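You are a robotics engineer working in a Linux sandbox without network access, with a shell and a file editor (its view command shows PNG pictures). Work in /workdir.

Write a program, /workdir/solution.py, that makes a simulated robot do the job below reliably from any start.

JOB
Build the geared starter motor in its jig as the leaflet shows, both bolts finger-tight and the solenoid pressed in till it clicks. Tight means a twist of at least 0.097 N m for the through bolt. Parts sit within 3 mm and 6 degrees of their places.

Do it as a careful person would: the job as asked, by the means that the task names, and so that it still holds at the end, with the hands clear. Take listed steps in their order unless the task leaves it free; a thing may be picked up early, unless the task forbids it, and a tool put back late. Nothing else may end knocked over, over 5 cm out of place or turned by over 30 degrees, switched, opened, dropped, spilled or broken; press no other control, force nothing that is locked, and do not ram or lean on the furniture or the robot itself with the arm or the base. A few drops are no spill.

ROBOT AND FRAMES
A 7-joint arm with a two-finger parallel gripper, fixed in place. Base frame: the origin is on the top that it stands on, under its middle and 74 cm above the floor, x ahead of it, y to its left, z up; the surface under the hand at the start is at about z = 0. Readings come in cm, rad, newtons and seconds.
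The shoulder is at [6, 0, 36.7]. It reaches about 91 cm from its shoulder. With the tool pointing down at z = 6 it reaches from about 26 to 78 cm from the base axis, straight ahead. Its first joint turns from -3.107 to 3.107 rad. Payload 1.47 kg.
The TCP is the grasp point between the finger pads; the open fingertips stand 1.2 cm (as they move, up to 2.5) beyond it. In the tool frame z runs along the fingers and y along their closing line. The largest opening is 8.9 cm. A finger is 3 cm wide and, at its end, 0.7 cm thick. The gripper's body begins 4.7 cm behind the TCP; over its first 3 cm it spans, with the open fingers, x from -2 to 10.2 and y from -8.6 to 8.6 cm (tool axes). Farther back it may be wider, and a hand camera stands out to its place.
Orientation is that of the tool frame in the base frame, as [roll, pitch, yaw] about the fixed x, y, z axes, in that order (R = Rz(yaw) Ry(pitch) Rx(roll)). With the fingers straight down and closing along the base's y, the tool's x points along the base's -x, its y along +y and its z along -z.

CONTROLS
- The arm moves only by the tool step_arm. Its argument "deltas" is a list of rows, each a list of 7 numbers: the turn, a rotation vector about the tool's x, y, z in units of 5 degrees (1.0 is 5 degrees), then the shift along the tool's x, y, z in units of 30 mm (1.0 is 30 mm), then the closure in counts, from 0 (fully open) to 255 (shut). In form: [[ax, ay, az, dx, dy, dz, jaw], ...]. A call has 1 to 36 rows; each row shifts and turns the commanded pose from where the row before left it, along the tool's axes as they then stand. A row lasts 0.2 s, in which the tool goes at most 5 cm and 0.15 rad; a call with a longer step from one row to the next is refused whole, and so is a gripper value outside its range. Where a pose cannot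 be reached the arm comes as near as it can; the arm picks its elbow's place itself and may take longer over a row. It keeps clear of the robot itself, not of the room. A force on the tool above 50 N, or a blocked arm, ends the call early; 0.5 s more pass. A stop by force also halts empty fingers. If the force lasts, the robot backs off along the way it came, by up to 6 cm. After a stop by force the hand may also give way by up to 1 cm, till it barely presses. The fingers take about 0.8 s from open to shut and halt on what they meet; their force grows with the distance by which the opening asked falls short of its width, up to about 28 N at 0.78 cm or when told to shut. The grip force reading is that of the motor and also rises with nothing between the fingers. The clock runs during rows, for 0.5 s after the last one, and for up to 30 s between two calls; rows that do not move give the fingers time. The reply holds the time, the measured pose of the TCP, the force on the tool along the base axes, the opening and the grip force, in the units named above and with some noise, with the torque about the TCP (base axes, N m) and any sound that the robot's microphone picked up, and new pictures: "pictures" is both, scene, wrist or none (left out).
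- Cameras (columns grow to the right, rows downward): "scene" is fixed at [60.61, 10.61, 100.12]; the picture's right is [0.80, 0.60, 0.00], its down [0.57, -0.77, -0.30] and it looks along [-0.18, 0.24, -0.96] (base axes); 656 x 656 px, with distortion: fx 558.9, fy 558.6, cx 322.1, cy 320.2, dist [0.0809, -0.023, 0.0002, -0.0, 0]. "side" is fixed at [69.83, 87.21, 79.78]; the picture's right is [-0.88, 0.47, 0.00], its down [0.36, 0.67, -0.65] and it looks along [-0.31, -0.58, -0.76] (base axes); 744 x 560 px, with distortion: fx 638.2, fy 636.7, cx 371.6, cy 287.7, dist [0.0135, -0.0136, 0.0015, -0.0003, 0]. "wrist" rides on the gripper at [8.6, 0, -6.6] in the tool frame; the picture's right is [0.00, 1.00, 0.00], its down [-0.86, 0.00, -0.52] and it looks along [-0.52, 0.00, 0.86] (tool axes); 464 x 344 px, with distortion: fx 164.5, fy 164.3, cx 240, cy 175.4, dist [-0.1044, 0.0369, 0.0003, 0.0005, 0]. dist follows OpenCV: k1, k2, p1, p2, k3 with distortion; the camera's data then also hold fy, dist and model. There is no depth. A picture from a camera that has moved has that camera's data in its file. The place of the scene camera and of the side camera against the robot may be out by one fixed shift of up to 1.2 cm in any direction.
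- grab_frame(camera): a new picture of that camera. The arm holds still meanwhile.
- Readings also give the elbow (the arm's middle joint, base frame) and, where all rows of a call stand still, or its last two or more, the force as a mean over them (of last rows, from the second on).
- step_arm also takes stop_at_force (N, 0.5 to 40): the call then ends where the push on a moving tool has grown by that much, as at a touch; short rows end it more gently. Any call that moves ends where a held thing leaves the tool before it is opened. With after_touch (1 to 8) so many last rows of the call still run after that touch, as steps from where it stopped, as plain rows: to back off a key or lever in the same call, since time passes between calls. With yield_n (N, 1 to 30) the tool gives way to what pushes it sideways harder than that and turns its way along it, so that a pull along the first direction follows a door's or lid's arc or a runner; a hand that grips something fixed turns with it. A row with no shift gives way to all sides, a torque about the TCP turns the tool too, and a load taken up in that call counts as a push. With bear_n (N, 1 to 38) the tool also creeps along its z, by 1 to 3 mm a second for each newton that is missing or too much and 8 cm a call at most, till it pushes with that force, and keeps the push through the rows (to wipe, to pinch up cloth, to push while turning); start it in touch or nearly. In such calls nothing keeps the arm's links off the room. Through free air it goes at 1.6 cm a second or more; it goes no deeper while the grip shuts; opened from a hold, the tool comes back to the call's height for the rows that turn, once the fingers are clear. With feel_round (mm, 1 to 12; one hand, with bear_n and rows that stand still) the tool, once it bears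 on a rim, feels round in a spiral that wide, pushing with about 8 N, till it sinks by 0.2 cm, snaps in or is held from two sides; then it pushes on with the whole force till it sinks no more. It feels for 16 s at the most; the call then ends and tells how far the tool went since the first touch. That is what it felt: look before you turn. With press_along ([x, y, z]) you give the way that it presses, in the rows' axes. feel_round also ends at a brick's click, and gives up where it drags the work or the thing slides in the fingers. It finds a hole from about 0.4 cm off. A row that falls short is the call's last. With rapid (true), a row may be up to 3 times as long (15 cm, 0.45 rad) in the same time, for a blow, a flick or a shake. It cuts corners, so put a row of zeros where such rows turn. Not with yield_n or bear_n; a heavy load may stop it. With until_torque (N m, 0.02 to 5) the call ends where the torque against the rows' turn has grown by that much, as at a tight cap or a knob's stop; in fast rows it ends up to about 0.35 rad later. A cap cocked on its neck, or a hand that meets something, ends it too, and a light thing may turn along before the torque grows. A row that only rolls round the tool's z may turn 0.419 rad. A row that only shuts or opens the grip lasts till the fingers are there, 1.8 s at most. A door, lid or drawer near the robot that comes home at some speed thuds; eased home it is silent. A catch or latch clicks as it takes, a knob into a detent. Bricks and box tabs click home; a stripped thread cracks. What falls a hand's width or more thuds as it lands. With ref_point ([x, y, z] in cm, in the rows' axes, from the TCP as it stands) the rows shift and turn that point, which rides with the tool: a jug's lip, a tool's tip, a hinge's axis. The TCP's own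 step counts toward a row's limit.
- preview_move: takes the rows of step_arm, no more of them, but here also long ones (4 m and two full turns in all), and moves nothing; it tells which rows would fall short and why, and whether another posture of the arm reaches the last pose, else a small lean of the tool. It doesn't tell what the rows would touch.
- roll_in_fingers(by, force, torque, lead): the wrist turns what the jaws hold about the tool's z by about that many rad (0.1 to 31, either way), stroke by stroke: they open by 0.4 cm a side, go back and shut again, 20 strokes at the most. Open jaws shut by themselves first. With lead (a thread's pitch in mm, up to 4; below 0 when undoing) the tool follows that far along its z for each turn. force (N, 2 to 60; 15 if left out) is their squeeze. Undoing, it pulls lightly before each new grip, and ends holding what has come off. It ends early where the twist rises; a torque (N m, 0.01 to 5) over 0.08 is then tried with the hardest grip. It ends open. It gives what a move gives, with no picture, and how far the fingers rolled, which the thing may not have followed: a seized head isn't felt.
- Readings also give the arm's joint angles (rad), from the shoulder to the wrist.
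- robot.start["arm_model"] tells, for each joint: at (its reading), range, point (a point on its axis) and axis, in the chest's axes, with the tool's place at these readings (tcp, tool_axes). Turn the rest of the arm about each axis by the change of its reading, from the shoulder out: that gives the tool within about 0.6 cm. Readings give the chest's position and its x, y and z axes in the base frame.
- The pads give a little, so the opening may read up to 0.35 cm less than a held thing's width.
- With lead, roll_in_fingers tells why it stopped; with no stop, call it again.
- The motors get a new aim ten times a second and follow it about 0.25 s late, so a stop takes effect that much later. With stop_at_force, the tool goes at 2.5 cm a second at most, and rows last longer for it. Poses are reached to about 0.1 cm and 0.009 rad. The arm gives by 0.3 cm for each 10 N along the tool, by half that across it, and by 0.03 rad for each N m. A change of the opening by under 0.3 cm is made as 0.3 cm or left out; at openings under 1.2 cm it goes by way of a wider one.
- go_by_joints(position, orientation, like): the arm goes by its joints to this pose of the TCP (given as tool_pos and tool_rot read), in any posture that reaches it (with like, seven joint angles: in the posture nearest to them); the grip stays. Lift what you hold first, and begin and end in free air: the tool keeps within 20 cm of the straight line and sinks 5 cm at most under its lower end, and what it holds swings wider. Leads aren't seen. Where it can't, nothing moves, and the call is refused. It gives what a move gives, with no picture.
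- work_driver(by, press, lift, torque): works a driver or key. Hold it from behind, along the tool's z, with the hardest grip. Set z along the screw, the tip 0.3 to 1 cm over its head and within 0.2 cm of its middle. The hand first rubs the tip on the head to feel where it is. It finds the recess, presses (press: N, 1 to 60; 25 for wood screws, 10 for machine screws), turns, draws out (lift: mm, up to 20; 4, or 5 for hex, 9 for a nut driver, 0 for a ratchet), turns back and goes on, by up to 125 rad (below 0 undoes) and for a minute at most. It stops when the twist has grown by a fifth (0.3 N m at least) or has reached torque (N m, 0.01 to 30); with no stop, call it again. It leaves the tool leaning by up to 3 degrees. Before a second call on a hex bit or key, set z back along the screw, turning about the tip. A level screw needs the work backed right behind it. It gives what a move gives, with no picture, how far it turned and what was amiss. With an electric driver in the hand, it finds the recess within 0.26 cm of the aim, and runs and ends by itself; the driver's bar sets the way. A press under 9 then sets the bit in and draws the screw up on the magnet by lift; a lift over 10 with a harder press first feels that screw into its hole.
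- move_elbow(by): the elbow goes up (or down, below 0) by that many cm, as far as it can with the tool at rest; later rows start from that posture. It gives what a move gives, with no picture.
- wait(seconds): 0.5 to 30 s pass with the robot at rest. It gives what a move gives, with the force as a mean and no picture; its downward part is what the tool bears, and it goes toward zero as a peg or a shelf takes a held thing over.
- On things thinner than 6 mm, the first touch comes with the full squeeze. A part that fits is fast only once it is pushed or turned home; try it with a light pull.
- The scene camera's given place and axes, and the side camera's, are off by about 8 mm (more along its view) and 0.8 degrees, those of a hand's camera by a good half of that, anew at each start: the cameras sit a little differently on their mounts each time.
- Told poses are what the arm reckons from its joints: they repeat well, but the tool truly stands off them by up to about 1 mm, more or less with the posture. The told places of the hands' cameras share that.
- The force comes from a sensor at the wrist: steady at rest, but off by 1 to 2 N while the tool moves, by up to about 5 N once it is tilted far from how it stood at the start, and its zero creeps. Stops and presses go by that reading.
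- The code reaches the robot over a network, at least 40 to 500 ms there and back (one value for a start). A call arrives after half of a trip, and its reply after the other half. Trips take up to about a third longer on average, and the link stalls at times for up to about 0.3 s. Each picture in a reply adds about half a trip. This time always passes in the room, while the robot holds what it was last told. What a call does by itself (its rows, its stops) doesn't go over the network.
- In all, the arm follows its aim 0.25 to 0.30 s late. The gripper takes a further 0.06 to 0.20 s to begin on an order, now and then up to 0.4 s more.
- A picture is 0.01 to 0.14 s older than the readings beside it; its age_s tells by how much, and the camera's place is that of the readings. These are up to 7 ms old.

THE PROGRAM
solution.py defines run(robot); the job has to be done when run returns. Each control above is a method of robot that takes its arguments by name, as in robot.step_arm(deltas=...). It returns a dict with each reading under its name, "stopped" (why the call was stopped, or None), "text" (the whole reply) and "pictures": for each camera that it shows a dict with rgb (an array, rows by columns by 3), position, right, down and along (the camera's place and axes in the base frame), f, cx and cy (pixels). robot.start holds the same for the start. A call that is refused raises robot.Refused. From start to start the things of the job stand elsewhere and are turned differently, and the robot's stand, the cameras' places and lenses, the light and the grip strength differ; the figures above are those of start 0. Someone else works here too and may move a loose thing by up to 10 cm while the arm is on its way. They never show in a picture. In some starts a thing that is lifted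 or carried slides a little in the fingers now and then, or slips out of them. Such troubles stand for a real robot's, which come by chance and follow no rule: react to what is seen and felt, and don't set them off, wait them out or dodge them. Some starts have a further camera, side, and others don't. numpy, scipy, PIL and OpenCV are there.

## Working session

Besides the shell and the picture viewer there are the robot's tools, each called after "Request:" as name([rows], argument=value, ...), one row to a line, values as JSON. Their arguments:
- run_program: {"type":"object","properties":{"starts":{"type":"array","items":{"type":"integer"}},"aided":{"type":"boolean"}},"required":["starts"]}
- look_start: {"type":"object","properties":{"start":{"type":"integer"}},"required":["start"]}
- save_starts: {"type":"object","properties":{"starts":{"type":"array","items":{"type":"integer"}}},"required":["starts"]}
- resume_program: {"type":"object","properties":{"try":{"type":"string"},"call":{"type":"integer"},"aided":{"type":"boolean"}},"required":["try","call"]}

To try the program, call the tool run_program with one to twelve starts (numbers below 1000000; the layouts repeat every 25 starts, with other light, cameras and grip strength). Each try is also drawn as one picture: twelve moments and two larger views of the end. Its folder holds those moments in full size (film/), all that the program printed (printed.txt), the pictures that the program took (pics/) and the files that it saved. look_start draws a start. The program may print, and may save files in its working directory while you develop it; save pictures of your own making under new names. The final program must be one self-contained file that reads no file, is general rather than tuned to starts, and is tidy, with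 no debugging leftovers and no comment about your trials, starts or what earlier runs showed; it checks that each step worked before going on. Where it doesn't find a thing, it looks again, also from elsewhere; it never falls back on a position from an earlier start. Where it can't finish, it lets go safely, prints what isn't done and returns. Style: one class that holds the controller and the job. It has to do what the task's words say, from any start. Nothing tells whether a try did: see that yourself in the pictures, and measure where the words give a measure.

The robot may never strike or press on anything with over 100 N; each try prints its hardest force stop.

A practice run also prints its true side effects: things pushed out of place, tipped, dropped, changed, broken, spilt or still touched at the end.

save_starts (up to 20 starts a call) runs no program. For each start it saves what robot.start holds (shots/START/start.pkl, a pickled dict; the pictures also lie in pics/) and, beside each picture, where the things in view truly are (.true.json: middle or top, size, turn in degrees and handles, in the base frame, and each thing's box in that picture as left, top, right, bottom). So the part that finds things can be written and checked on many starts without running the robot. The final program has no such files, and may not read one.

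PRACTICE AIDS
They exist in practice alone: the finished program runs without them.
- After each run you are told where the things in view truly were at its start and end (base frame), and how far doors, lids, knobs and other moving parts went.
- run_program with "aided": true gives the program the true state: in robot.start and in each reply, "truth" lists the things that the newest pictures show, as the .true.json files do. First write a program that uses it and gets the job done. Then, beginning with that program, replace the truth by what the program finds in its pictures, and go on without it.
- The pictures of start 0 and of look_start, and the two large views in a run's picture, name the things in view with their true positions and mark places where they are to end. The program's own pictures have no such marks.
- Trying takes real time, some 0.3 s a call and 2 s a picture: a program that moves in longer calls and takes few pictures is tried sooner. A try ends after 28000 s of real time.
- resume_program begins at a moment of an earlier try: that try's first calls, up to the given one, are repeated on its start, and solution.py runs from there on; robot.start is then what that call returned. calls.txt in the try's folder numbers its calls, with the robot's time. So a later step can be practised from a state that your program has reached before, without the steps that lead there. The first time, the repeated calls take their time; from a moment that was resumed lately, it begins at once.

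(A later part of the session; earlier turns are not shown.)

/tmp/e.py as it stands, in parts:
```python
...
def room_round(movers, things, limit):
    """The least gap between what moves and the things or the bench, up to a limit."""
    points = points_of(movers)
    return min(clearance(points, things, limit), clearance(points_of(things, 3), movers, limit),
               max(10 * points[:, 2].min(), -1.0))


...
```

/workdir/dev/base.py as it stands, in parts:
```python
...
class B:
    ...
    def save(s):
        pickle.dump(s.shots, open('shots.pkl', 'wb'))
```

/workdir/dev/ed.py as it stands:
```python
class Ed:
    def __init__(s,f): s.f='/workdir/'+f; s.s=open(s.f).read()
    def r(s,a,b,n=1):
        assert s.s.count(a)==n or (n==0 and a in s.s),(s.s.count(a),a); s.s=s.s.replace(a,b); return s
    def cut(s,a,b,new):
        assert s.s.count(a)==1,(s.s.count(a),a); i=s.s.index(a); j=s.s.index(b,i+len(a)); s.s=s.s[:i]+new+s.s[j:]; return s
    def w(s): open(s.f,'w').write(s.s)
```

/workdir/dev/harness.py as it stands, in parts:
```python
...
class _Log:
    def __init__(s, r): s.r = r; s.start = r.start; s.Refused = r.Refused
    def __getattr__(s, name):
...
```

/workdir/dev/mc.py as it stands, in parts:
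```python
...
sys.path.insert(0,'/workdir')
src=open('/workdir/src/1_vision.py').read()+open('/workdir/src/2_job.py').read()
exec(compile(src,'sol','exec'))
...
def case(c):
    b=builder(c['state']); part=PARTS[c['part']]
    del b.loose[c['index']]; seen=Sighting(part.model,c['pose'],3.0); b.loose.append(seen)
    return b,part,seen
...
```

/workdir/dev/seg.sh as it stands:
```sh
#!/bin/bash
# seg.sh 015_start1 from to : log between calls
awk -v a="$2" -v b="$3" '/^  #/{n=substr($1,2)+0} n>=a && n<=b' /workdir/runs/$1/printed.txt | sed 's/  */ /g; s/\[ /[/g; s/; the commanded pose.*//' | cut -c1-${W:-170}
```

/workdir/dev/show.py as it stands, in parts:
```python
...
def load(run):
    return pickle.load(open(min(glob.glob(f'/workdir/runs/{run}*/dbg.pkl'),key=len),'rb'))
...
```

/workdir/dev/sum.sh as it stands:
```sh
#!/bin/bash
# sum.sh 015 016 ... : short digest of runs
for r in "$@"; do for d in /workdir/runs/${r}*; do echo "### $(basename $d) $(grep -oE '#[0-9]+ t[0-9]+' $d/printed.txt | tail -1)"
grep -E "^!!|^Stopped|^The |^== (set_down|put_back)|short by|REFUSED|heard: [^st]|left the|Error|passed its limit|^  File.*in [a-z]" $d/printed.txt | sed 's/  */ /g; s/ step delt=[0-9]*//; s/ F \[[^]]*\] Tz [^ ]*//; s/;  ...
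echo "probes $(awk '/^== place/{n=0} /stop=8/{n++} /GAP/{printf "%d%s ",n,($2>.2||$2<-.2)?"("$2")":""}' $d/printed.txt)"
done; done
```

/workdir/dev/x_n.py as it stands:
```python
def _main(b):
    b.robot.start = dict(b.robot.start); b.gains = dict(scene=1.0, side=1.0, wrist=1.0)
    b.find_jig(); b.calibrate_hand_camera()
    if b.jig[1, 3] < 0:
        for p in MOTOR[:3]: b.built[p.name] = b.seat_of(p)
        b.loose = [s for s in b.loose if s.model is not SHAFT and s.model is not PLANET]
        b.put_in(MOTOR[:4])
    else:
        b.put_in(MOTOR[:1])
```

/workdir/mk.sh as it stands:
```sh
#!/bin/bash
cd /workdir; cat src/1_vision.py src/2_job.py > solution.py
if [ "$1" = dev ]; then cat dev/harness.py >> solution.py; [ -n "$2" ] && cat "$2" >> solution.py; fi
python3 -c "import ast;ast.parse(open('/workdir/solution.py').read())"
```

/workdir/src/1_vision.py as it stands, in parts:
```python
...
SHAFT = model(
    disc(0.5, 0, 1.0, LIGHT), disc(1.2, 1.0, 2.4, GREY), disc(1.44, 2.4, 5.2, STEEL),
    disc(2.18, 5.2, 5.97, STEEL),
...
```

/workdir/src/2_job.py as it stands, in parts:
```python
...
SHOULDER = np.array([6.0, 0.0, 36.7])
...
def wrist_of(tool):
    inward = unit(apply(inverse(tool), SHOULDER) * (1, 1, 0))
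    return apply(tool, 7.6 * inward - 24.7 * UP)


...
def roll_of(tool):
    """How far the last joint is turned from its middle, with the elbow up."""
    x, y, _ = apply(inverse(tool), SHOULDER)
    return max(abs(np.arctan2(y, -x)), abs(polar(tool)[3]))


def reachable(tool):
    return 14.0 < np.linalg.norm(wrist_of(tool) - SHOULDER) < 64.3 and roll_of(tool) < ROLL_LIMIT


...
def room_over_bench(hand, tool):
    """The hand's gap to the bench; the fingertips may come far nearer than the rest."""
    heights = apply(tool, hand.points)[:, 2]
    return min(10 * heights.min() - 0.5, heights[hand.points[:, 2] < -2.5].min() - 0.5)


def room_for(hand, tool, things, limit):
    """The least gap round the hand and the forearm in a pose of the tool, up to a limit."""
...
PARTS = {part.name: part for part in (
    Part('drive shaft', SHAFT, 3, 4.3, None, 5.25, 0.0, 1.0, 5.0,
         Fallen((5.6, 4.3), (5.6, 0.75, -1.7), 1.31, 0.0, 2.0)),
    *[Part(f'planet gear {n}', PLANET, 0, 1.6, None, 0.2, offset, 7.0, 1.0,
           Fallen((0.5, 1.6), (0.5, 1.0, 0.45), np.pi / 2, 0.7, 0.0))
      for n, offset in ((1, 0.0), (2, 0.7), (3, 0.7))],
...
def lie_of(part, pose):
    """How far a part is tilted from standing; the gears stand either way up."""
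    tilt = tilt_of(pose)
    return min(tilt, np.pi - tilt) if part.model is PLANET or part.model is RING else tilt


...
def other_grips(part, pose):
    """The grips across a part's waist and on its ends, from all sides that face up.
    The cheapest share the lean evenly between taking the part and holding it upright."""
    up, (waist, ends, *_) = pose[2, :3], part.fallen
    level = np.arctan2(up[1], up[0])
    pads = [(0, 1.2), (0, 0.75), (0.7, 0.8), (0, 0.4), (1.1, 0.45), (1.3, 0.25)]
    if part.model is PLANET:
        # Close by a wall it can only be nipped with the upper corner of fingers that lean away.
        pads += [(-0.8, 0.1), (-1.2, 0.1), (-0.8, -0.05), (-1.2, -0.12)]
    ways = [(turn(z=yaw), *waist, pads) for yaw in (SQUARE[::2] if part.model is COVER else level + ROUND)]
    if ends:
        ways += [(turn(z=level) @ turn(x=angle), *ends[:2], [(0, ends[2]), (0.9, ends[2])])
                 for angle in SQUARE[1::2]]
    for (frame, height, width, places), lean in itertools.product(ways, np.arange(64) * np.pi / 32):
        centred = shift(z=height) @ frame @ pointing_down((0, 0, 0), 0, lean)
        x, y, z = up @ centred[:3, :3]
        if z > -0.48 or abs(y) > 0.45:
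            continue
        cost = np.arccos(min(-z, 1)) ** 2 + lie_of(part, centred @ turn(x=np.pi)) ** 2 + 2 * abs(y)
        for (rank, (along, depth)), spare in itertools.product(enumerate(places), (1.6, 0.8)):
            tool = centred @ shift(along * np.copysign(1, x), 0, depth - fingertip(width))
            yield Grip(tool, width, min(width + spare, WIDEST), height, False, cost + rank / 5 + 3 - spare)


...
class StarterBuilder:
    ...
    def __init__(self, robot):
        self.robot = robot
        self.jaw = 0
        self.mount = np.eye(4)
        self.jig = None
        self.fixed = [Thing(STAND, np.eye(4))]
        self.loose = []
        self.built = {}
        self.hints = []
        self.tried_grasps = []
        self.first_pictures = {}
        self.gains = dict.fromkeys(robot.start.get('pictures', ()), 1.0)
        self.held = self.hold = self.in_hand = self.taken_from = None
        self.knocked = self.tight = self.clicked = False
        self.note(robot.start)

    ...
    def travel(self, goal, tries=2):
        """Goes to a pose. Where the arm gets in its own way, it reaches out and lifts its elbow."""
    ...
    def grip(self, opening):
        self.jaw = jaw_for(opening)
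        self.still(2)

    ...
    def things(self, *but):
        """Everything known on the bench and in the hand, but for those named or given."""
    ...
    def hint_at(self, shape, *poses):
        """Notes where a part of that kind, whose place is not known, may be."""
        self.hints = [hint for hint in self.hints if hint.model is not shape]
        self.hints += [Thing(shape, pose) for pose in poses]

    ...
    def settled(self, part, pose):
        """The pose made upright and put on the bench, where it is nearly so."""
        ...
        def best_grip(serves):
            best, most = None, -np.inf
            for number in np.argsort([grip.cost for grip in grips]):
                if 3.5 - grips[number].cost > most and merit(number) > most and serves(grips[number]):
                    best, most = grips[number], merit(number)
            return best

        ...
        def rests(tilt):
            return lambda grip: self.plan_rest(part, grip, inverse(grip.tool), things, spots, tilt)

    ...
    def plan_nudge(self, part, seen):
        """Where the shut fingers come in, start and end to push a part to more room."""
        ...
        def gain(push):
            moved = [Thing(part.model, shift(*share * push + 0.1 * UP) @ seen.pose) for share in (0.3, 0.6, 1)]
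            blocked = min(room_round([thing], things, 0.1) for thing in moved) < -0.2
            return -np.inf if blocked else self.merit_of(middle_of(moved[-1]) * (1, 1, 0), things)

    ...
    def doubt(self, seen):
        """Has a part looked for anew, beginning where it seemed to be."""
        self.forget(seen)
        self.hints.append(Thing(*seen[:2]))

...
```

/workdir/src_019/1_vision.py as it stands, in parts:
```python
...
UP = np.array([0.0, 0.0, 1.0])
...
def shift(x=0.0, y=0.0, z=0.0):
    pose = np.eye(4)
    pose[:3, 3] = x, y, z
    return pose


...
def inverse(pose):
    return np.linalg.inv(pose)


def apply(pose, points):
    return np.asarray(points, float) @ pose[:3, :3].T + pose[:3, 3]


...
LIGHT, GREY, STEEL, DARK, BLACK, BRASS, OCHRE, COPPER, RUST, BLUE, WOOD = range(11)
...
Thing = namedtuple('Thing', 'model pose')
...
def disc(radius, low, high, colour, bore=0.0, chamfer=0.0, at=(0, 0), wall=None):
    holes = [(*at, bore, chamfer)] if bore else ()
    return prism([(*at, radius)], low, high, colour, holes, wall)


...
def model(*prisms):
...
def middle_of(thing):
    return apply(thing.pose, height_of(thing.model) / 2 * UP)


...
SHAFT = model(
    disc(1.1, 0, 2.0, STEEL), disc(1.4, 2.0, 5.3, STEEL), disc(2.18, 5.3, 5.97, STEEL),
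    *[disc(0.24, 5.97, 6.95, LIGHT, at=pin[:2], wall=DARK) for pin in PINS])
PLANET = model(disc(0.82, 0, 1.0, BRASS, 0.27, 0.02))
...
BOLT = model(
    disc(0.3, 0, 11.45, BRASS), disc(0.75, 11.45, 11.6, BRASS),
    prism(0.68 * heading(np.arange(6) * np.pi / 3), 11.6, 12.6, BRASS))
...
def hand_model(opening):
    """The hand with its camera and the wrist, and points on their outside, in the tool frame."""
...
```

Request:
resume_program(try="046_start91", call=41, aided=true)

```text
start 91: the program ran to its end; ended at 452 s after 103 calls; force stops 0; side effects: none; picture: runs/048_start91/film.png
truly, at the start (base frame, cm): drive shaft middle [37.9, 15.8, 3.5], turned -153.0 degrees; planet gear middle [34.8, 37.4, 0.5], turned 23.0 degrees; planet gear middle [71.6, 8.8, 0.5], turned 113.0 degrees; planet gear middle [59.5, 44.8, 0.5], turned -8.0 degrees; ring gear middle [50.0, 43.2, 1.2], turned -132.0 degrees; gear shield middle [65.8, 45.9, 0.7], turned -94.0 degrees; armature middle [29.0, 19.7, 7.6], turned -180.0 degrees; field casing middle [60.3, 20.4, 4.1], turned 42.0 degrees; brush plate middle [57.2, 30.1, 0.7], turned 2.0 degrees; end cover middle [77.9, 34.1, 1.6], turned -52.0 degrees; through bolt middle [19.5, 29.2, 6.3], turned -180.0 degrees; through bolt middle [19.5, 22.8, 6.3], turned -180.0 degrees; solenoid middle [29.0, 35.3, 7.9], turned -180.0 degrees
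truly, at the end (base frame, cm): drive shaft middle [17.5, 17.3, 1.7], turned -122.0 degrees; planet gear middle [34.8, 37.4, 0.5], turned 23.0 degrees; planet gear middle [71.6, 8.8, 0.5], turned 113.0 degrees; planet gear middle [59.5, 44.8, 0.5], turned -8.0 degrees; ring gear middle [50.0, 43.2, 1.2], turned -132.0 degrees; gear shield middle [65.8, 45.9, 0.7], turned -94.0 degrees; armature middle [29.0, 19.7, 7.6], turned -180.0 degrees; field casing middle [60.3, 20.4, 4.1], turned 42.0 degrees; brush plate middle [57.2, 30.1, 0.7], turned 2.0 degrees; end cover middle [77.9, 34.1, 1.6], turned -52.0 degrees; through bolt middle [19.5, 29.2, 6.3], turned -180.0 degrees; through bolt middle [19.5, 22.8, 6.3], turned -180.0 degrees; solenoid middle [29.0, 35.3, 7.9], turned -180.0 degrees; leaflet middle [39.6, -2.5, 13.3], turned -174.0 degrees; scrap tray middle [-16.0, 23.5, 1.8], turned -180.0 degrees
```

```bash
cd /workdir && dev/sum.sh 048; grep -nE "stop=[48]" -A1 runs/048_start91/printed.txt | cut -c1-170 | head -30
```

```text
### 048_start91 #103 t451
INSPECT 35 at [29.6 12.4 1.5] tilt 74 err [-0.1 -0.1 -0.2] 75
plan_grasp 35 : the hand cannot get at the drive shaft
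pick 35 : no drive shaft was seen where the hand gets at it
INSPECT 42 at [29.6 12.4 1.6] tilt 72 err [-0.1 -0.1 -0.1] 75
plan_grasp 42 : the hand cannot get at the drive shaft
pick 42 : no drive shaft was seen where the hand gets at it
INSPECT 53 at [29.6 12.4 1.8] tilt 75 err [-0.1 -0.1 0.1] 75
plan_grasp 53 : the hand cannot get at the drive shaft
pick 60 : no drive shaft was seen where the hand gets at it
plan_grasp 61 : the hand cannot get at the drive shaft
pick 68 : no drive shaft was seen where the hand gets at it
plan_grasp 69 : the hand cannot get at the drive shaft
pick 69 : no drive shaft was seen where the hand gets at it
INSPECT 82 at [28.5 7.6 1.5] tilt 73 err [-0. 0. -0.2] 75
plan_grasp 82 : the hand cannot get at the drive shaft
pick 82 : no drive shaft was seen where the hand gets at it
INSPECT 89 at [28.5 7.7 1.5] tilt 74 err [-0.1 -0. -0.2] 75
plan_grasp 89 : the hand cannot get at the drive shaft
pick 89 : no drive shaft was seen where the hand gets at it
INSPECT 96 at [28.5 7.7 1.5] tilt 73 err [-0.1 -0. -0.2] 75
plan_grasp 96 : the hand cannot get at the drive shaft
pick 96 : no drive shaft was seen where the hand gets at it
INSPECT 103 at [28.5 7.7 1.6] tilt 74 err [-0. -0. -0.1] 75
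CRASH
 File "solution.py", line 2253, in run
 File "solution.py", line 2007, in put_in
probes 
77:  #57 t262.2 step delt=29 stop=4 p [15.92, 9.08, 3.24] F [0.0, 0.0, 0.7] Tz 0.0 w 0.0 23.7 e 64
78:  #58 t266.6 step delt=19 stop=8 p [17.51, 14.38, 3.21] F [0.4, -0.8, 1.0] Tz 0.01 w 0.0 22.1 e 63
79:  #59 t269.6 step delt=12 stop=8 p [16.1, 8.99, 3.16] F [0.1, 0.0, 0.2] Tz 0.01 w 0.0 22.5 e 64
80-  #60 t272.0 step delt=9 p [21.44, 9.01, 16.03] F [0.2, 0.0, -0.1] Tz 0.0 w 0.0 23.2 e 66
--
90:  #65 t302.5 step delt=29 stop=4 p [21.39, 9.47, 3.11] F [0.3, 0.2, 0.0] Tz 0.05 w 0.0 22.7 e 60
91:  #66 t307.3 step delt=21 stop=8 p [16.89, 13.83, 3.1] F [0.4, -0.2, 0.3] Tz 0.0 w 0.0 23.0 e 61
92:  #67 t310.5 step delt=13 stop=8 p [21.26, 9.42, 3.11] F [0.5, -0.3, 0.4] Tz -0.02 w 0.0 22.4 e 60
93-  #68 t312.9 step delt=9 p [25.12, 14.47, 15.66] F [0.1, -0.2, 0.5] Tz 0.0 w 0.0 23.0 e 65
```

```bash
cd /workdir && sed -i "s/robot.start.get('pictures', ())/robot.start['pictures']/" src/2_job.py && sed -i "s/def __init__(s, r): s.r = r; s.start = r.start;/def __init__(s, r): s.r = r; s.start = {'pictures': {}, **r.start};/" dev/harness.py && python - <<'E'
import sys; sys.path.insert(0,'dev')
from ed import Ed
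Ed('src/2_job.py').r('''def other_grips(part, pose):
    """The grips across a part's waist and on its ends, from all sides that face up.
    The cheapest share the lean evenly between taking the part and holding it upright."""
    up, (waist, ends, *_) = pose[2, :3], part.fallen
''','''def waists_of(shape):
    """Heights and widths of all the round places on a model."""
    return [(height, 2 * p.circles[0, 2]) for p in shape.prisms if not p.circles[:, :2].any()
            for height in np.linspace(p.low, p.high, 3 + int((p.high - p.low) / 3) * 2)[1::2]]


def other_grips(part, pose, waist, ends=None):
    """The grips across a part's waist and on its ends, from all sides that face up.
    The cheapest share the lean evenly between taking the part and holding it upright."""
    up = pose[2, :3]
''').r("grips += other_grips(part, seen.pose)\n","grips += other_grips(part, seen.pose, part.fallen.waist, part.fallen.ends)\n"
).r('''best_grip(rests(part.fallen.tilt))
        if chosen is None:
''','''best_grip(rests(part.fallen.tilt))
        for waist in sorted(waists_of(part.model), key=lambda waist: abs(waist[0] - part.fallen.waist[0])):
            if chosen is None and lie_of(part, seen.pose) > 1:
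                grips += other_grips(part, seen.pose, waist)
                chosen = best_grip(rests(part.fallen.tilt))
        if chosen is None:
''').r('''        plan = self.plan_nudge(part, seen)
        if plan is None:
            return self.doubt(seen)
        above, start, end, push = plan
        self.grip(0.0)
        self.travel(above)
        self.doubt(seen._replace(pose=shift(*push) @ seen.pose))
''','''        plan = self.plan_nudge(part, seen)
        self.doubt(seen)
        if plan is None:
            return
        above, start, end, push = plan
        self.grip(0.0)
        self.travel(above)
        self.hint_at(part.model, shift(*push) @ seen.pose)
''').r("if merit > -np.inf]:\n            for tool in sweeping","if merit > gain(0 * UP) - 0.3]:\n            for tool in sweeping").w()
E
./mk.sh; python - <<'E'
exec(open('/workdir/dev/mc.py').read())
C=pickle.load(open('/workdir/dev/mc.pkl','rb'))[:400]
D=pickle.load(open('/workdir/runs/048_start91/dbg.pkl','rb'))['states']
for n in (35,42,53,82):
    d=D[n]; 
    print(n,[h[0] for h in d['hints']])
    pose=[h[1] for h in d['hints'] if h[0]=='drive shaft'] or [h[1] for h in d['loose'] if h[0]=='drive shaft']; pose=pose[-1]
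    d['loose']=[x for x in d['loose'] if x[0]!='drive shaft']+[('drive shaft',pose,3.0)]; m=middle_of(Thing(SHAFT,pose))
    C.append(dict(state=d,part='drive shaft',index=len(d['loose'])-1,pose=pose,mid=m,loc=apply(inverse(d['jig']),m),tilt=1.3,res='NONE'))
pickle.dump(C,open('/workdir/dev/mc.pkl','wb'))
print(waists_of(SHAFT),waists_of(BOLT))
E
OMP_NUM_THREADS=1 timeout 500 python dev/t_nudge.py 400 401 402 403 7 137 143 151 187 189 236 243 247 267 270 278 292 344 360 | cut -c1-130
```

```text
35 ['drive shaft']
42 ['drive shaft']
53 []
82 ['drive shaft']
[(np.float64(0.5), np.float64(1.0)), (np.float64(1.7), np.float64(2.4)), (np.float64(3.8), np.float64(2.88)), (np.float64(5.585), np.float64(4.36))] [(np.float64(1.43125), np.float64(0.6)), (np.float64(4.293749999999999), np.float64(0.6)), (np.float64(7.15625), np.float64(0.6)), (np.float64(10.018749999999999), np.float64(0.6)), (np.float64(11.524999999999999), np.float64(1.5))]
19 of 404
400 drive shaft 1.3 [29.6 12.4] r16 NO(0s)
401 drive shaft 1.3 [29.6 12.4] r16 NO(0s)
402 drive shaft 1.3 [29.6 12.4] r16 [-1 -3]L23(7s) OK
403 drive shaft 1.3 [28.5  7.6] r21 NO(0s)
7 through bolt 2 1.5 [12.7 -0.5] r29 NO(4s)
137 through bolt 1 1.5 [-3.  2.] r33 OK
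143 solenoid 1.6 [ 6.6 -2.8] r45 OK
151 through bolt 2 1.5 [-3.3  0.6] r33 OK
187 through bolt 1 1.5 [36.   7.3] r9 NO(4s)
189 through bolt 1 1.5 [0.9 4. ] r36 OK
236 through bolt 1 1.5 [15.8 10.6] r47 NO(6s)
243 solenoid 1.6 [0.1 5. ] r35 [5 3]L57(2s) OK
247 through bolt 1 1.5 [-24.7  15.8] r7 NO(4s)
267 armature 1.6 [18.2 15.9] r19 OK
270 through bolt 2 1.5 [ 21.2 -17.9] r66 OK
278 armature 1.6 [ 5.3 -3.9] r37 OK
292 through bolt 1 1.5 [ 5.6 -4.1] r45 OK
344 armature 1.6 [-1.9  4.6] r32 OK
360 through bolt 1 1.5 [24.3 -2.3] r62 NO(5s)
```

```bash
cd /workdir && python - <<'E'
import sys; sys.path.insert(0,'dev')
from ed import Ed
Ed('src/2_job.py').r("if abs(gap) < 0.22 else pose","if -0.4 < gap < 0.22 else pose").w()
exec(open('/workdir/dev/mc.py').read())
C=pickle.load(open('/workdir/dev/mc.pkl','rb'))
for i in range(400,404):
    b,part,seen=case(C[i]); C[i]['pose']=b.settled(part,seen.pose)
pickle.dump(C,open('/workdir/dev/mc.pkl','wb'))
b,part,seen=case(C[402]); things=b.things(seen)
print('foot',seen.pose[:3,3],'axis',seen.pose[:3,2], 'leaflet',apply(b.fixed[2].pose,[(-21,0,0),(21,0,0)]))
names=['stand','racks','leaflet']
for w in waists_of(SHAFT):
    best=[]
    for g in other_grips(part,seen.pose,w):
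        tool=seen.pose@g.tool; h=hand_model(g.opening)
        r=dict(bench=room_over_bench(hand_model(g.width),tool))
        if r['bench']<.1: continue
        r['own']=room_round([Thing(hand_model(g.width+.3),tool)],[seen[:2]],1)+.07
        if r['own']<.1: continue
        for n,t in zip(names,things): r[n]=room_for(h,tool,[t],1.5)
        best.append((min(r.values()),reachable(tool),round(roll_of(tool),1),round(np.linalg.norm(wrist_of(tool)-SHOULDER)),{k:round(float(v),1) for k,v in r.items()},tool[:3,2].round(1).tolist()))
    best.sort(key=lambda x:-x[0]); print(np.array(w),len(best))
    for x in best[:2]+[x for x in best if x[1]][:1]: print('  ',*x[1:])
E
```

```text
foot [18.5  9.9  0.9] axis [-0.6  0.7  0.3] leaflet [[59.5  9.   0. ]
 [17.7  5.1  0. ]]
[0.5 1. ] 0
[1.7 2.4] 72
   True 1.5 17 {'bench': 4.1, 'own': 0.2, 'stand': -0.2, 'racks': 1.5, 'leaflet': 1.2} [-0.2, -0.2, -1.0]
   True 1.6 17 {'bench': 3.6, 'own': 0.1, 'stand': -0.3, 'racks': 1.5, 'leaflet': 1.3} [-0.2, -0.2, -1.0]
   True 1.5 17 {'bench': 4.1, 'own': 0.2, 'stand': -0.2, 'racks': 1.5, 'leaflet': 1.2} [-0.2, -0.2, -1.0]
[3.8 2.9] 102
   True 1.5 17 {'bench': 4.6, 'own': 0.2, 'stand': -1.6, 'racks': 1.5, 'leaflet': 1.5} [-0.2, -0.2, -1.0]
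   True 1.6 17 {'bench': 4.6, 'own': 0.2, 'stand': -1.6, 'racks': 1.5, 'leaflet': 1.5} [-0.2, -0.2, -1.0]
   True 1.5 17 {'bench': 4.6, 'own': 0.2, 'stand': -1.6, 'racks': 1.5, 'leaflet': 1.5} [-0.2, -0.2, -1.0]
[5.6 4.4] 1204
   True 2.3 28 {'bench': 0.1, 'own': 0.2, 'stand': -0.1, 'racks': -0.1, 'leaflet': -0.1} [0.4, -0.6, -0.7]
   False 2.9 25 {'bench': 0.1, 'own': 0.2, 'stand': -0.1, 'racks': -0.1, 'leaflet': -0.1} [0.6, -0.5, -0.7]
   True 2.3 28 {'bench': 0.1, 'own': 0.2, 'stand': -0.1, 'racks': -0.1, 'leaflet': -0.1} [0.4, -0.6, -0.7]
```

```bash
cd /workdir && python - <<'E'
import sys; sys.path.insert(0,'dev')
from ed import Ed
Ed('src/2_job.py').r('''"""Heights and widths of all the round places on a model."""''','''"""Heights and widths at which the fingers get some hold of a round stretch of a model."""'''
).r("np.linspace(p.low, p.high, 3 + int((p.high - p.low) / 3) * 2)[1::2]]","np.linspace(p.low - 0.8, p.high + 0.8, 3 + int((p.high - p.low) / 3))]").w()
E
./mk.sh; time OMP_NUM_THREADS=1 timeout 500 python dev/t_nudge.py 400 401 402 403 7 137 143 236 243 267 360 | cut -c1-130
```

```text
11 of 404
400 drive shaft 1.3 [29.6 12.4] r16 OK
401 drive shaft 1.3 [29.6 12.4] r16 OK
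402 drive shaft 1.3 [29.6 12.4] r16 OK
403 drive shaft 1.3 [28.5  7.6] r21 OK
7 through bolt 2 1.5 [12.7 -0.5] r29 NO(5s)
137 through bolt 1 1.5 [-3.  2.] r33 OK
143 solenoid 1.6 [ 6.6 -2.8] r45 OK
236 through bolt 1 1.5 [15.8 10.6] r47 NO(6s)
243 solenoid 1.6 [0.1 5. ] r35 [5 3]L57(2s) OK
267 armature 1.6 [18.2 15.9] r19 OK
360 through bolt 1 1.5 [24.3 -2.3] r62 NO(4s)
real	2m8.224s
user	3m48.532s
sys	0m0.150s
```

```bash
cd /workdir && python - <<'E'
import sys; sys.path.insert(0,'dev')
from ed import Ed
Ed('src/2_job.py').r("target = apply(seen.pose, part.fallen.waist[0] * UP)","target = apply(seen.pose, (part.fallen.ends or part.fallen.waist)[0] * UP)").w()
E
time OMP_NUM_THREADS=1 timeout 500 python dev/t_nudge.py 7 236 360 187| cut -c1-130; ./mk.sh dev dev/x_n.py
```

```text
4 of 404
7 through bolt 2 1.5 [12.7 -0.5] r29 NO(8s)
236 through bolt 1 1.5 [15.8 10.6] r47 NO(9s)
360 through bolt 1 1.5 [24.3 -2.3] r62 NO(7s)
187 through bolt 1 1.5 [36.   7.3] r9 NO(6s)
real	0m27.268s
user	0m49.301s
sys	0m0.065s
```

Request:
resume_program(try="046_start91", call=41, aided=true)

```text
start 91: the program ran to its end; ended at 605 s after 118 calls; force stops 0; side effects: none; picture: runs/049_start91/film.png
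truly, at the start (base frame, cm): drive shaft middle [37.9, 15.8, 3.5], turned -153.0 degrees; planet gear middle [34.8, 37.4, 0.5], turned 23.0 degrees; planet gear middle [71.6, 8.8, 0.5], turned 113.0 degrees; planet gear middle [59.5, 44.8, 0.5], turned -8.0 degrees; ring gear middle [50.0, 43.2, 1.2], turned -132.0 degrees; gear shield middle [65.8, 45.9, 0.7], turned -94.0 degrees; armature middle [29.0, 19.7, 7.6], turned -180.0 degrees; field casing middle [60.3, 20.4, 4.1], turned 42.0 degrees; brush plate middle [57.2, 30.1, 0.7], turned 2.0 degrees; end cover middle [77.9, 34.1, 1.6], turned -52.0 degrees; through bolt middle [19.5, 29.2, 6.3], turned -180.0 degrees; through bolt middle [19.5, 22.8, 6.3], turned -180.0 degrees; solenoid middle [29.0, 35.3, 7.9], turned -180.0 degrees
truly, at the end (base frame, cm): drive shaft middle [16.2, 12.9, 1.7], turned -145.0 degrees; planet gear middle [34.8, 37.4, 0.5], turned 23.0 degrees; planet gear middle [71.6, 8.8, 0.5], turned 113.0 degrees; planet gear middle [59.5, 44.8, 0.5], turned -8.0 degrees; ring gear middle [50.0, 43.2, 1.2], turned -132.0 degrees; gear shield middle [65.8, 45.9, 0.7], turned -94.0 degrees; armature middle [29.0, 19.7, 7.6], turned -180.0 degrees; field casing middle [60.3, 20.4, 4.1], turned 42.0 degrees; brush plate middle [57.2, 30.1, 0.7], turned 2.0 degrees; end cover middle [77.9, 34.1, 1.6], turned -52.0 degrees; through bolt middle [19.5, 29.2, 6.3], turned -180.0 degrees; through bolt middle [19.5, 22.8, 6.3], turned -180.0 degrees; solenoid middle [29.0, 35.3, 7.9], turned -180.0 degrees; leaflet middle [39.6, -2.5, 13.3], turned -174.0 degrees
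```

Request:
resume_program(try="046_start87", call=82, aided=true)

```text
start 87: the program ran to its end; ended at 625 s after 174 calls; force stops 0; side effects: none; picture: runs/050_start87/film.png
truly, at the start (base frame, cm): drive shaft middle [15.9, -33.5, 3.5], turned 161.0 degrees; planet gear middle [38.6, -44.5, 0.5], turned 138.0 degrees; planet gear middle [20.7, -18.1, 0.5], turned 22.0 degrees; planet gear middle [19.2, -42.0, 0.5], turned 176.0 degrees; ring gear middle [26.9, -51.1, 1.2], turned -61.0 degrees; gear shield middle [40.8, -32.2, 0.7], turned 7.0 degrees; armature middle [19.7, -14.0, 7.6], turned 90.0 degrees; field casing middle [17.8, -52.9, 4.1], turned -96.0 degrees; brush plate middle [45.9, -46.3, 0.7], turned -174.0 degrees; end cover middle [33.2, -69.9, 1.6], turned -171.0 degrees; through bolt middle [29.2, -4.5, 6.3], turned 90.0 degrees; through bolt middle [22.8, -4.5, 6.3], turned 90.0 degrees; solenoid middle [35.3, -14.0, 7.9], turned 90.0 degrees
truly, at the end (base frame, cm): drive shaft middle [25.0, -31.0, 4.5], turned -149.0 degrees; planet gear middle [25.7, -29.8, 7.5], turned 94.0 degrees; planet gear middle [32.0, -3.3, 0.8], turned 176.0 degrees; planet gear middle [25.7, -32.2, 7.5], turned -153.0 degrees; ring gear middle [26.9, -51.1, 1.2], turned -61.0 degrees; gear shield middle [40.8, -32.2, 0.7], turned 7.0 degrees; armature middle [19.7, -14.0, 7.6], turned 90.0 degrees; field casing middle [17.8, -52.9, 4.1], turned -96.0 degrees; brush plate middle [45.9, -46.3, 0.7], turned -174.0 degrees; end cover middle [33.2, -69.9, 1.6], turned -171.0 degrees; through bolt middle [29.2, -4.5, 6.3], turned 90.0 degrees; through bolt middle [22.8, -4.5, 6.3], turned 90.0 degrees; solenoid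 middle [35.3, -14.0, 7.9], turned 90.0 degrees; scrap tray middle [23.5, 31.0, 1.8], turned 90.0 degrees
```

```bash
cd /workdir && dev/sum.sh 049 050
```

```text
### 049_start91 #118 t604
INSPECT 33 at [29.5 12.4 1.8] tilt 74 err [-0.1 -0.1 0.1] 75
GRASP 33 lean 16 w 2.4 in False -68
pick 41 : the fingers did not close on the drive shaft
INSPECT 49 at [29.7 12.3 1.8] tilt 75 err [-0.1 -0. 0.1] 75
GRASP 49 lean 16 w 2.4 in False -68
pick 57 : the fingers did not close on the drive shaft
INSPECT 65 at [29.8 12.2 1.8] tilt 75 err [-0.1 -0.1 0.1] 75
plan_grasp 65 : the hand cannot get at the drive shaft
pick 65 : no drive shaft was seen where the hand gets at it
INSPECT 73 at [29.8 12.1 1.8] tilt 74 err [-0.1 -0. 0.1] 75
plan_grasp 73 : the hand cannot get at the drive shaft
pick 73 : no drive shaft was seen where the hand gets at it
INSPECT 85 at [29.9 12.1 1.8] tilt 74 err [-0.1 -0. 0.1] 75
plan_grasp 85 : the hand cannot get at the drive shaft
pick 85 : no drive shaft was seen where the hand gets at it
INSPECT 97 at [29.9 12.2 1.8] tilt 74 err [-0.1 -0.1 0.1] 75
plan_grasp 97 : the hand cannot get at the drive shaft
pick 97 : no drive shaft was seen where the hand gets at it
INSPECT 107 at [29.8 12.2 1.8] tilt 74 err [-0.1 -0.1 0.1] 75
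plan_grasp 107 : the hand cannot get at the drive shaft
pick 107 : no drive shaft was seen where the hand gets at it
INSPECT 118 at [29.9 12.2 1.8] tilt 74 err [-0.1 -0.1 0.1] 75
CRASH
 File "solution.py", line 2264, in run
 File "solution.py", line 2018, in put_in
probes 
### 050_start87 #174 t624
INSPECT 35 at [13.4 8.5 0.8] tilt 90 err [-0.2 -0.1 0.] 90
GRASP 35 lean -11 w 1.6 in False -101
== set_down planet gear 3 44
 #46 t277.5 p [42.87, 1.02, 12.11] w 0.0 21.4 e 59 heard: thud stopped in row 36: LEFT
INSPECT 59 False [13. 8. 1.] (array([1.2, -0.7, 7.5]), 0)
INSPECT 65 False [0. 1. 8.] (array([-1.2, -0.7, 7.5]), 0)
INSPECT 73 at [27.7 -7.2 0.8] tilt 90 err [0.1 -0. 0.] 90
GRASP 73 lean -17 w 1.64 in False -107
pick 80 : the fingers did not close on the planet gear 3
INSPECT 90 at [27.7 -7.2 0.8] tilt 90 err [0.1 -0. 0.] 90
GRASP 90 lean 16 w 1.64 in False 96
pick 97 : the fingers did not close on the planet gear 3
INSPECT 106 at [27.6 -7.1 0.8] tilt 90 err [-0. -0.1 0.] 90
GRASP 106 lean -16 w 1.64 in False -96
pick 113 : the fingers did not close on the planet gear 3
INSPECT 123 at [27.6 -7.3 0.8] tilt 90 err [0.2 -0.1 0.] 90
GRASP 123 lean 16 w 1.64 in False 96
pick 130 : the fingers did not close on the planet gear 3
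INSPECT 140 at [27.6 -7.2 0.8] tilt 90 err [0.1 -0. 0.] 90
GRASP 140 lean -17 w 1.64 in False 73
pick 147 : the fingers did not close on the planet gear 3
INSPECT 157 at [27.7 -7.2 0.8] tilt 90 err [0.1 0. 0.] 90
GRASP 157 lean 16 w 1.64 in False -84
pick 164 : the fingers did not close on the planet gear 3
INSPECT 174 at [27.7 -7.2 0.8] tilt 90 err [0.1 -0. 0.] 90
CRASH
 File "solution.py", line 2264, in run
 File "solution.py", line 2018, in put_in
probes 
```

```bash
cd /workdir && dev/seg.sh 049_start91 37 42 | cut -c1-170; echo; dev/seg.sh 050_start87 40 46 | cut -c1-170; echo; dev/seg.sh 050_start87 76 81 | cut -c1-170; cat dev/show.py | head -20; python dev/show.py 049_start91 39 41 && cp dev/a.png dev/b.png && python dev/show.py 050_start87 42 45 78 80 && python -c "
from PIL import Image
a,b=Image.open('dev/a.png'),Image.open('dev/b.png'); c=Image.new('RGB',(max(a.width,b.width),a.height+b.height)); c.paste(b,(0,0)); c.paste(a,(0,b.height)); c.thumbnail((1300,1400)); c.save('dev/a.png')"
```

```text
 #37 t216.7 step delt=1 p [21.33, 11.11, 11.92] F [-0.1, 0.0, 0.0] Tz 0.01 w 3.97 0.0 e 66
 #38 t220.9 step delt=18 stop=5 p [19.8, 9.47, 3.21] F [-0.3, -0.4, -0.1] Tz -0.01 w 3.97 0.1 e 64
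 #39 t221.7 step delt=1 pict=wrist p [19.78, 9.47, 3.23] F [-0.4, -0.5, 0.0] Tz 0.0 w 3.97 0.2 e 64
 fit drive shaft 0.60 [18.71 9.81 0.85 -58.06 -46.49 -152.71] d [-0.01 0.01 -0.03] truth [16.5, 12.6, 1.7] foot -1.7 yaw -144.0 tilt 75
 #40 t223.3 step delt=2 p [19.79, 9.47, 3.19] F [-0.1, -0.1, 0.1] Tz 0.03 w 0.0 22.1 e 64
 #41 t224.1 step delt=1 pict=wrist p [19.79, 9.47, 3.19] F [0.3, -0.1, -0.2] Tz 0.01 w 0.0 22.1 e 64
!! TROUBLE in pick 41 : the fingers did not close on the drive shaft
Trying again, as the fingers did not close on the drive shaft.
== recover after call 41
 #42 t225.4 step delt=2 p [19.79, 9.47, 3.19] F [-0.3, 0.2, -0.2] Tz 0.02 w 1.07 0.2 e 64

 #40 t263.2 step delt=19 stop=5 p [16.14, -19.49, 2.85] F [0.3, 0.2, 0.3] Tz 0.02 w 3.2 0.1 e 62
 #41 t264.1 step delt=1 pict=wrist p [16.14, -19.5, 2.86] F [0.3, 0.3, 0.2] Tz 0.02 w 3.2 0.1 e 62
 fit planet gear 0.86 [16.48 -18.19 0.8 -89.23 11.74 82.5 ] d [0.1 -0.02 -0. ] truth [16.6, -17.6, 0.8] foot 0.0 yaw 170.0 tilt 90
 #42 t265.5 step delt=2 p [16.14, -19.52, 2.9] F [0.7, -0.3, 1.6] Tz 0.0 w 1.56 27.7 e 62
 #43 t266.4 step delt=1 pict=wrist p [16.14, -19.52, 2.9] F [0.8, -0.2, 1.9] Tz 0.01 w 1.56 28.2 e 62
 fit planet gear 0.00 [16.38 -18.17 0.8 -88.64 15.55 80.05] d [0. 0. 0.] truth [16.4, -17.6, 0.8] foot 0.0 yaw 168.0 tilt 90
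 #44 t268.4 step delt=7 p [16.06, -19.48, 8.83] F [0.6, 0.2, -0.1] Tz 0.03 w 1.51 28.0 e 66
== set_down planet gear 3 after call 44
 #45 t269.2 step delt=1 pict=wrist p [16.08, -19.53, 8.82] F [0.7, 0.4, -0.1] Tz 0.03 w 1.51 27.9 e 66
 fit planet gear 0.70 [16.26 -18.16 6.73 -88.48 15.47 80.2 ] d [-0.05 0.02 0.01] truth [16.4, -17.6, 6.7] foot 5.9 yaw 168.0 tilt 90
 fit planet gear 0.80 [16.41 -17.48 6.49 -78.34 13.7 80.2 ] d [-0.03 -0.01 -0.02] truth [16.4, -17.6, 6.7] foot 5.9 yaw 168.0 tilt 90
 in hand [-1.31 -0.03 -2.83 0. -96.43 -179.91]
 #46 t277.5 step delt=36 p [42.87, 1.02, 12.11] F [-0.2, 0.2, 0.7] Tz 0.02 w 0.0 21.4 e 59 heard: thud stopped in row 36: the held thing left the tool
!! TROUBLE in set_down 46 : the arm was stopped on its way
Trying again, as the arm was stopped on its way.
== recover after call 46

 #76 t355.6 step delt=1 p [32.29, -0.15, 12.2] F [0.0, 0.2, 0.3] Tz 0.0 w 3.25 0.1 e 66
 #77 t360.0 step delt=19 stop=5 p [32.26, -0.14, 3.1] F [0.1, 0.1, 0.0] Tz 0.0 w 3.25 0.0 e 62
 #78 t360.8 step delt=1 pict=wrist p [32.27, -0.14, 3.09] F [0.0, 0.1, 0.1] Tz 0.01 w 3.25 0.1 e 62
 fit planet gear 0.69 [32.08 -2.88 0.82 89.99 -1.11 -90.71] d [-0.07 -0.06 0.01] truth [32.0, -3.3, 0.8] foot -0.1 yaw 176.0 tilt 90
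 #79 t362.3 step delt=2 p [32.27, -0.14, 3.09] F [0.2, 0.0, 0.1] Tz -0.01 w 0.0 20.2 e 62
 #80 t363.1 step delt=1 pict=wrist p [32.27, -0.14, 3.09] F [0.3, 0.2, -0.1] Tz -0.01 w 0.0 20.6 e 62
!! TROUBLE in pick 80 : the fingers did not close on the planet gear 3
Trying again, as the fingers did not close on the planet gear 3.
== recover after call 80
 #81 t364.6 step delt=2 p [32.27, -0.14, 3.09] F [0.1, 0.0, 0.0] Tz 0.0 w 1.09 0.1 e 62
# show.py RUN call [call ...]  (env Z zoom, C cols, O=0 no overlay, CROP=x0,y0,x1,y1) -> dev/a.png
import os
from t_scene import *
exec(open('/workdir/src/2_job.py').read())
def load(run):
    return pickle.load(open(min(glob.glob(f'/workdir/runs/{run}*/dbg.pkl'),key=len),'rb'))
def getview(d,n):
    p=d['pics'][n];im=cv2.imdecode(p['png'],1).astype(np.float32);s=p['state']
    hand=[Thing(Model(hand_prisms(s['opening']),None,None),s['tool'])] if p['wrist'] else []
    return View(p['pose'],p['focal'],p['centre'],p['dist'],im,colour_maps(im),hand)
MOD={p.name.rstrip(' 123'):p.model for p in PARTS.values()};MOD['jig']=JIG
if __name__=='__main__':
    ims=[];Z=float(os.environ.get('Z',1.3))
    for a in sys.argv[1:]:
        if a.startswith('0') or a.startswith('r'): run=a.lstrip('r');d=load(run);continue
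        n=int(a);v=getview(d,n)
        th=[Thing(MOD[m],p) for k,m,p,s in d['fits'] if k==n and m in MOD and s>.25] if os.environ.get('O','1')=='1' else []
        im=draw(v,th,Z)
        if 'CROP' in os.environ:
            x0,y0,x1,y1=[int(float(x)*Z) for x in os.environ['CROP'].split(',')];im=np.ascontiguousarray(im[y0:y1,x0:x1])Traceback (most recent call last):
  File "/workdir/dev/show.py", line 16, in <module>
    n=int(a);v=getview(d,n)
               ~~~~~~~^^^^^
  File "/workdir/dev/show.py", line 8, in getview
    p=d['pics'][n];im=cv2.imdecode(p['png'],1).astype(np.float32);s=p['state']
      ~~~~~~~~~^^^
KeyError: 42
```

View /workdir/dev/a.png

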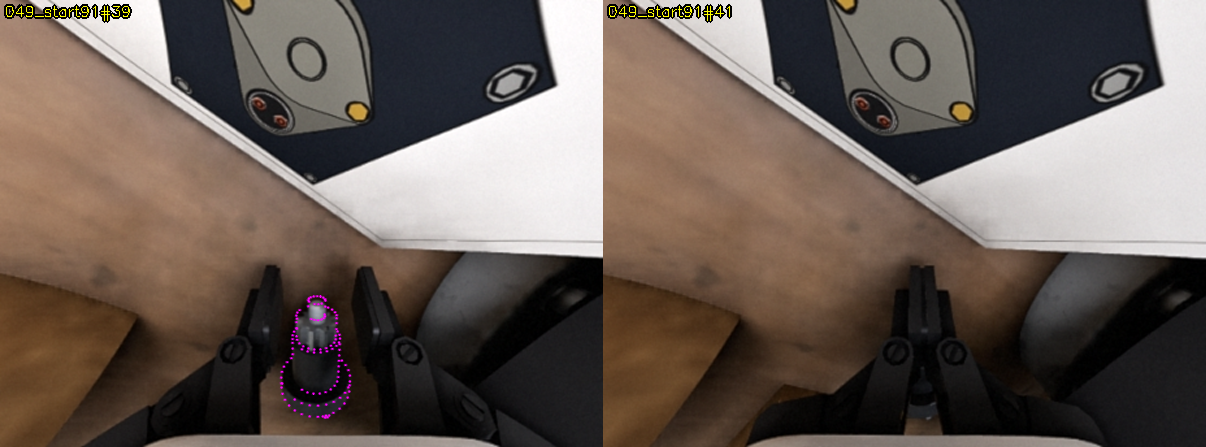

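```bash
cd /workdir && python - <<'E'
import sys; sys.path.insert(0,'dev')
from ed import Ed
Ed('src/1_vision.py').r("disc(1.2, 1.0, 2.4, GREY)","disc(1.1, 1.0, 2.4, GREY)").w()
Ed('src/2_job.py').cut('def waists_of(shape):','def other_grips(','''def waists_of(shape):
    """Heights and widths of places along all the round stretches of a model."""
    return [(height, 2 * p.circles[0, 2]) for p in shape.prisms
            if p.high - p.low > 0.7 and not p.circles[:, :2].any()
            for height in np.linspace(p.low + 0.3, p.high - 0.3, 2 + int((p.high - p.low) / 3))]


''').r('''    if part.model is PLANET:
        # Close by a wall it can only be nipped with the upper corner of fingers that lean away.
        pads += [(-0.8, 0.1), (-1.2, 0.1), (-0.8, -0.05), (-1.2, -0.12)]
''','''    # Close by a wall a part can only be nipped with the upper corner of fingers that lean away.
    if waist != part.fallen.waist:
        pads += [(-0.7, 0.8), (-1.1, 0.45), (-1.3, 0.25)]
    elif part.model is PLANET and lie_of(part, pose) < 0.1:
        pads += [(-0.8, 0.1), (-1.2, 0.1), (-0.8, -0.05), (-1.2, -0.12)]
''').w()
exec(open('/workdir/dev/mc.py').read())
C=pickle.load(open('/workdir/dev/mc.pkl','rb'))[:404]
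for run,n,name in (('050_start87',35,'planet gear 3'),('050_start87',73,'planet gear 3'),('049_start91',33,'drive shaft')):
    d=pickle.load(open(f'/workdir/runs/{run}/dbg.pkl','rb'))['states'][n]
    i=[k for k,h in enumerate(d['loose']) if name.startswith(h[0])][-1]; pose=d['loose'][i][1]; m=middle_of(Thing(PARTS[name].model,pose))
    C.append(dict(state=d,part=name,index=i,pose=pose,mid=m,loc=apply(inverse(d['jig']),m),tilt=1.3,res='NONE'))
pickle.dump(C,open('/workdir/dev/mc.pkl','wb'))
E
time OMP_NUM_THREADS=1 timeout 500 python dev/t_nudge.py 400 401 402 403 404 405 406 137 143 267 | cut -c1-130
```

```text
10 of 407
400 drive shaft 1.3 [29.6 12.4] r16 OK
401 drive shaft 1.3 [29.6 12.4] r16 OK
402 drive shaft 1.3 [29.6 12.4] r16 OK
403 drive shaft 1.3 [28.5  7.6] r21 OK
404 planet gear 3 1.3 [13.4  8.5] r21 [-3 -5]L23(1s) OK
405 planet gear 3 1.3 [27.7 -7.2] r26 [6 0]L23(4s) OK
406 drive shaft 1.3 [29.5 12.4] r16 OK
137 through bolt 1 1.5 [-3.  2.] r33 [ 1 -3]L23(1s) [ 3 -2]L23(4s) [ 1 -3]L23(0s) OK
143 solenoid 1.6 [ 6.6 -2.8] r45 OK
267 armature 1.6 [18.2 15.9] r19 OK
real	2m7.856s
user	3m13.439s
sys	0m0.145s
```

```bash
cd /workdir && ./mk.sh dev dev/x_n.py
```

```text
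(no output)
```

Request:
resume_program(try="046_start91", call=41, aided=true)

```text
start 91: the program ran to its end; ended at 521 s after 145 calls; force stops 0; side effects: none; picture: runs/051_start91/film.png
truly, at the start (base frame, cm): drive shaft middle [37.9, 15.8, 3.5], turned -153.0 degrees; planet gear middle [34.8, 37.4, 0.5], turned 23.0 degrees; planet gear middle [71.6, 8.8, 0.5], turned 113.0 degrees; planet gear middle [59.5, 44.8, 0.5], turned -8.0 degrees; ring gear middle [50.0, 43.2, 1.2], turned -132.0 degrees; gear shield middle [65.8, 45.9, 0.7], turned -94.0 degrees; armature middle [29.0, 19.7, 7.6], turned -180.0 degrees; field casing middle [60.3, 20.4, 4.1], turned 42.0 degrees; brush plate middle [57.2, 30.1, 0.7], turned 2.0 degrees; end cover middle [77.9, 34.1, 1.6], turned -52.0 degrees; through bolt middle [19.5, 29.2, 6.3], turned -180.0 degrees; through bolt middle [19.5, 22.8, 6.3], turned -180.0 degrees; solenoid middle [29.0, 35.3, 7.9], turned -180.0 degrees
truly, at the end (base frame, cm): drive shaft middle [46.0, 25.0, 4.5], turned -59.0 degrees; planet gear middle [34.8, 37.4, 0.5], turned 23.0 degrees; planet gear middle [71.6, 8.8, 0.5], turned 113.0 degrees; planet gear middle [59.5, 44.8, 0.5], turned -8.0 degrees; ring gear middle [50.0, 43.2, 1.2], turned -132.0 degrees; gear shield middle [65.8, 45.9, 0.7], turned -94.0 degrees; armature middle [29.0, 19.7, 7.6], turned -180.0 degrees; field casing middle [60.3, 20.4, 4.1], turned 42.0 degrees; brush plate middle [57.2, 30.1, 0.7], turned 2.0 degrees; end cover middle [77.9, 34.1, 1.6], turned -52.0 degrees; through bolt middle [19.5, 29.2, 6.3], turned -180.0 degrees; through bolt middle [19.5, 22.8, 6.3], turned -180.0 degrees; solenoid middle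 [29.0, 35.3, 7.9], turned -180.0 degrees; leaflet middle [39.6, -2.5, 13.3], turned -174.0 degrees
```

Request:
resume_program(try="046_start87", call=82, aided=true)

```text
start 87: the program ran to its end; ended at 585 s after 145 calls; force stops 0; side effects: none; picture: runs/052_start87/film.png
truly, at the start (base frame, cm): drive shaft middle [15.9, -33.5, 3.5], turned 161.0 degrees; planet gear middle [38.6, -44.5, 0.5], turned 138.0 degrees; planet gear middle [20.7, -18.1, 0.5], turned 22.0 degrees; planet gear middle [19.2, -42.0, 0.5], turned 176.0 degrees; ring gear middle [26.9, -51.1, 1.2], turned -61.0 degrees; gear shield middle [40.8, -32.2, 0.7], turned 7.0 degrees; armature middle [19.7, -14.0, 7.6], turned 90.0 degrees; field casing middle [17.8, -52.9, 4.1], turned -96.0 degrees; brush plate middle [45.9, -46.3, 0.7], turned -174.0 degrees; end cover middle [33.2, -69.9, 1.6], turned -171.0 degrees; through bolt middle [29.2, -4.5, 6.3], turned 90.0 degrees; through bolt middle [22.8, -4.5, 6.3], turned 90.0 degrees; solenoid middle [35.3, -14.0, 7.9], turned 90.0 degrees
truly, at the end (base frame, cm): drive shaft middle [25.0, -31.0, 4.5], turned -149.0 degrees; planet gear middle [25.7, -29.8, 7.5], turned 94.0 degrees; planet gear middle [21.7, -18.2, 0.8], turned 2.0 degrees; planet gear middle [25.7, -32.2, 7.5], turned -153.0 degrees; ring gear middle [26.9, -51.1, 1.2], turned -61.0 degrees; gear shield middle [40.8, -32.2, 0.7], turned 7.0 degrees; armature middle [19.7, -14.0, 7.6], turned 90.0 degrees; field casing middle [17.8, -52.9, 4.1], turned -96.0 degrees; brush plate middle [45.9, -46.3, 0.7], turned -174.0 degrees; end cover middle [33.2, -69.9, 1.6], turned -171.0 degrees; through bolt middle [29.2, -4.5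, 6.3], turned 90.0 degrees; through bolt middle [22.8, -4.5, 6.3], turned 90.0 degrees; solenoid middle [35.3, -14.0, 7.9], turned 90.0 degrees; leaflet middle [-0.8, -39.3, 13.3], turned 97.0 degrees
```

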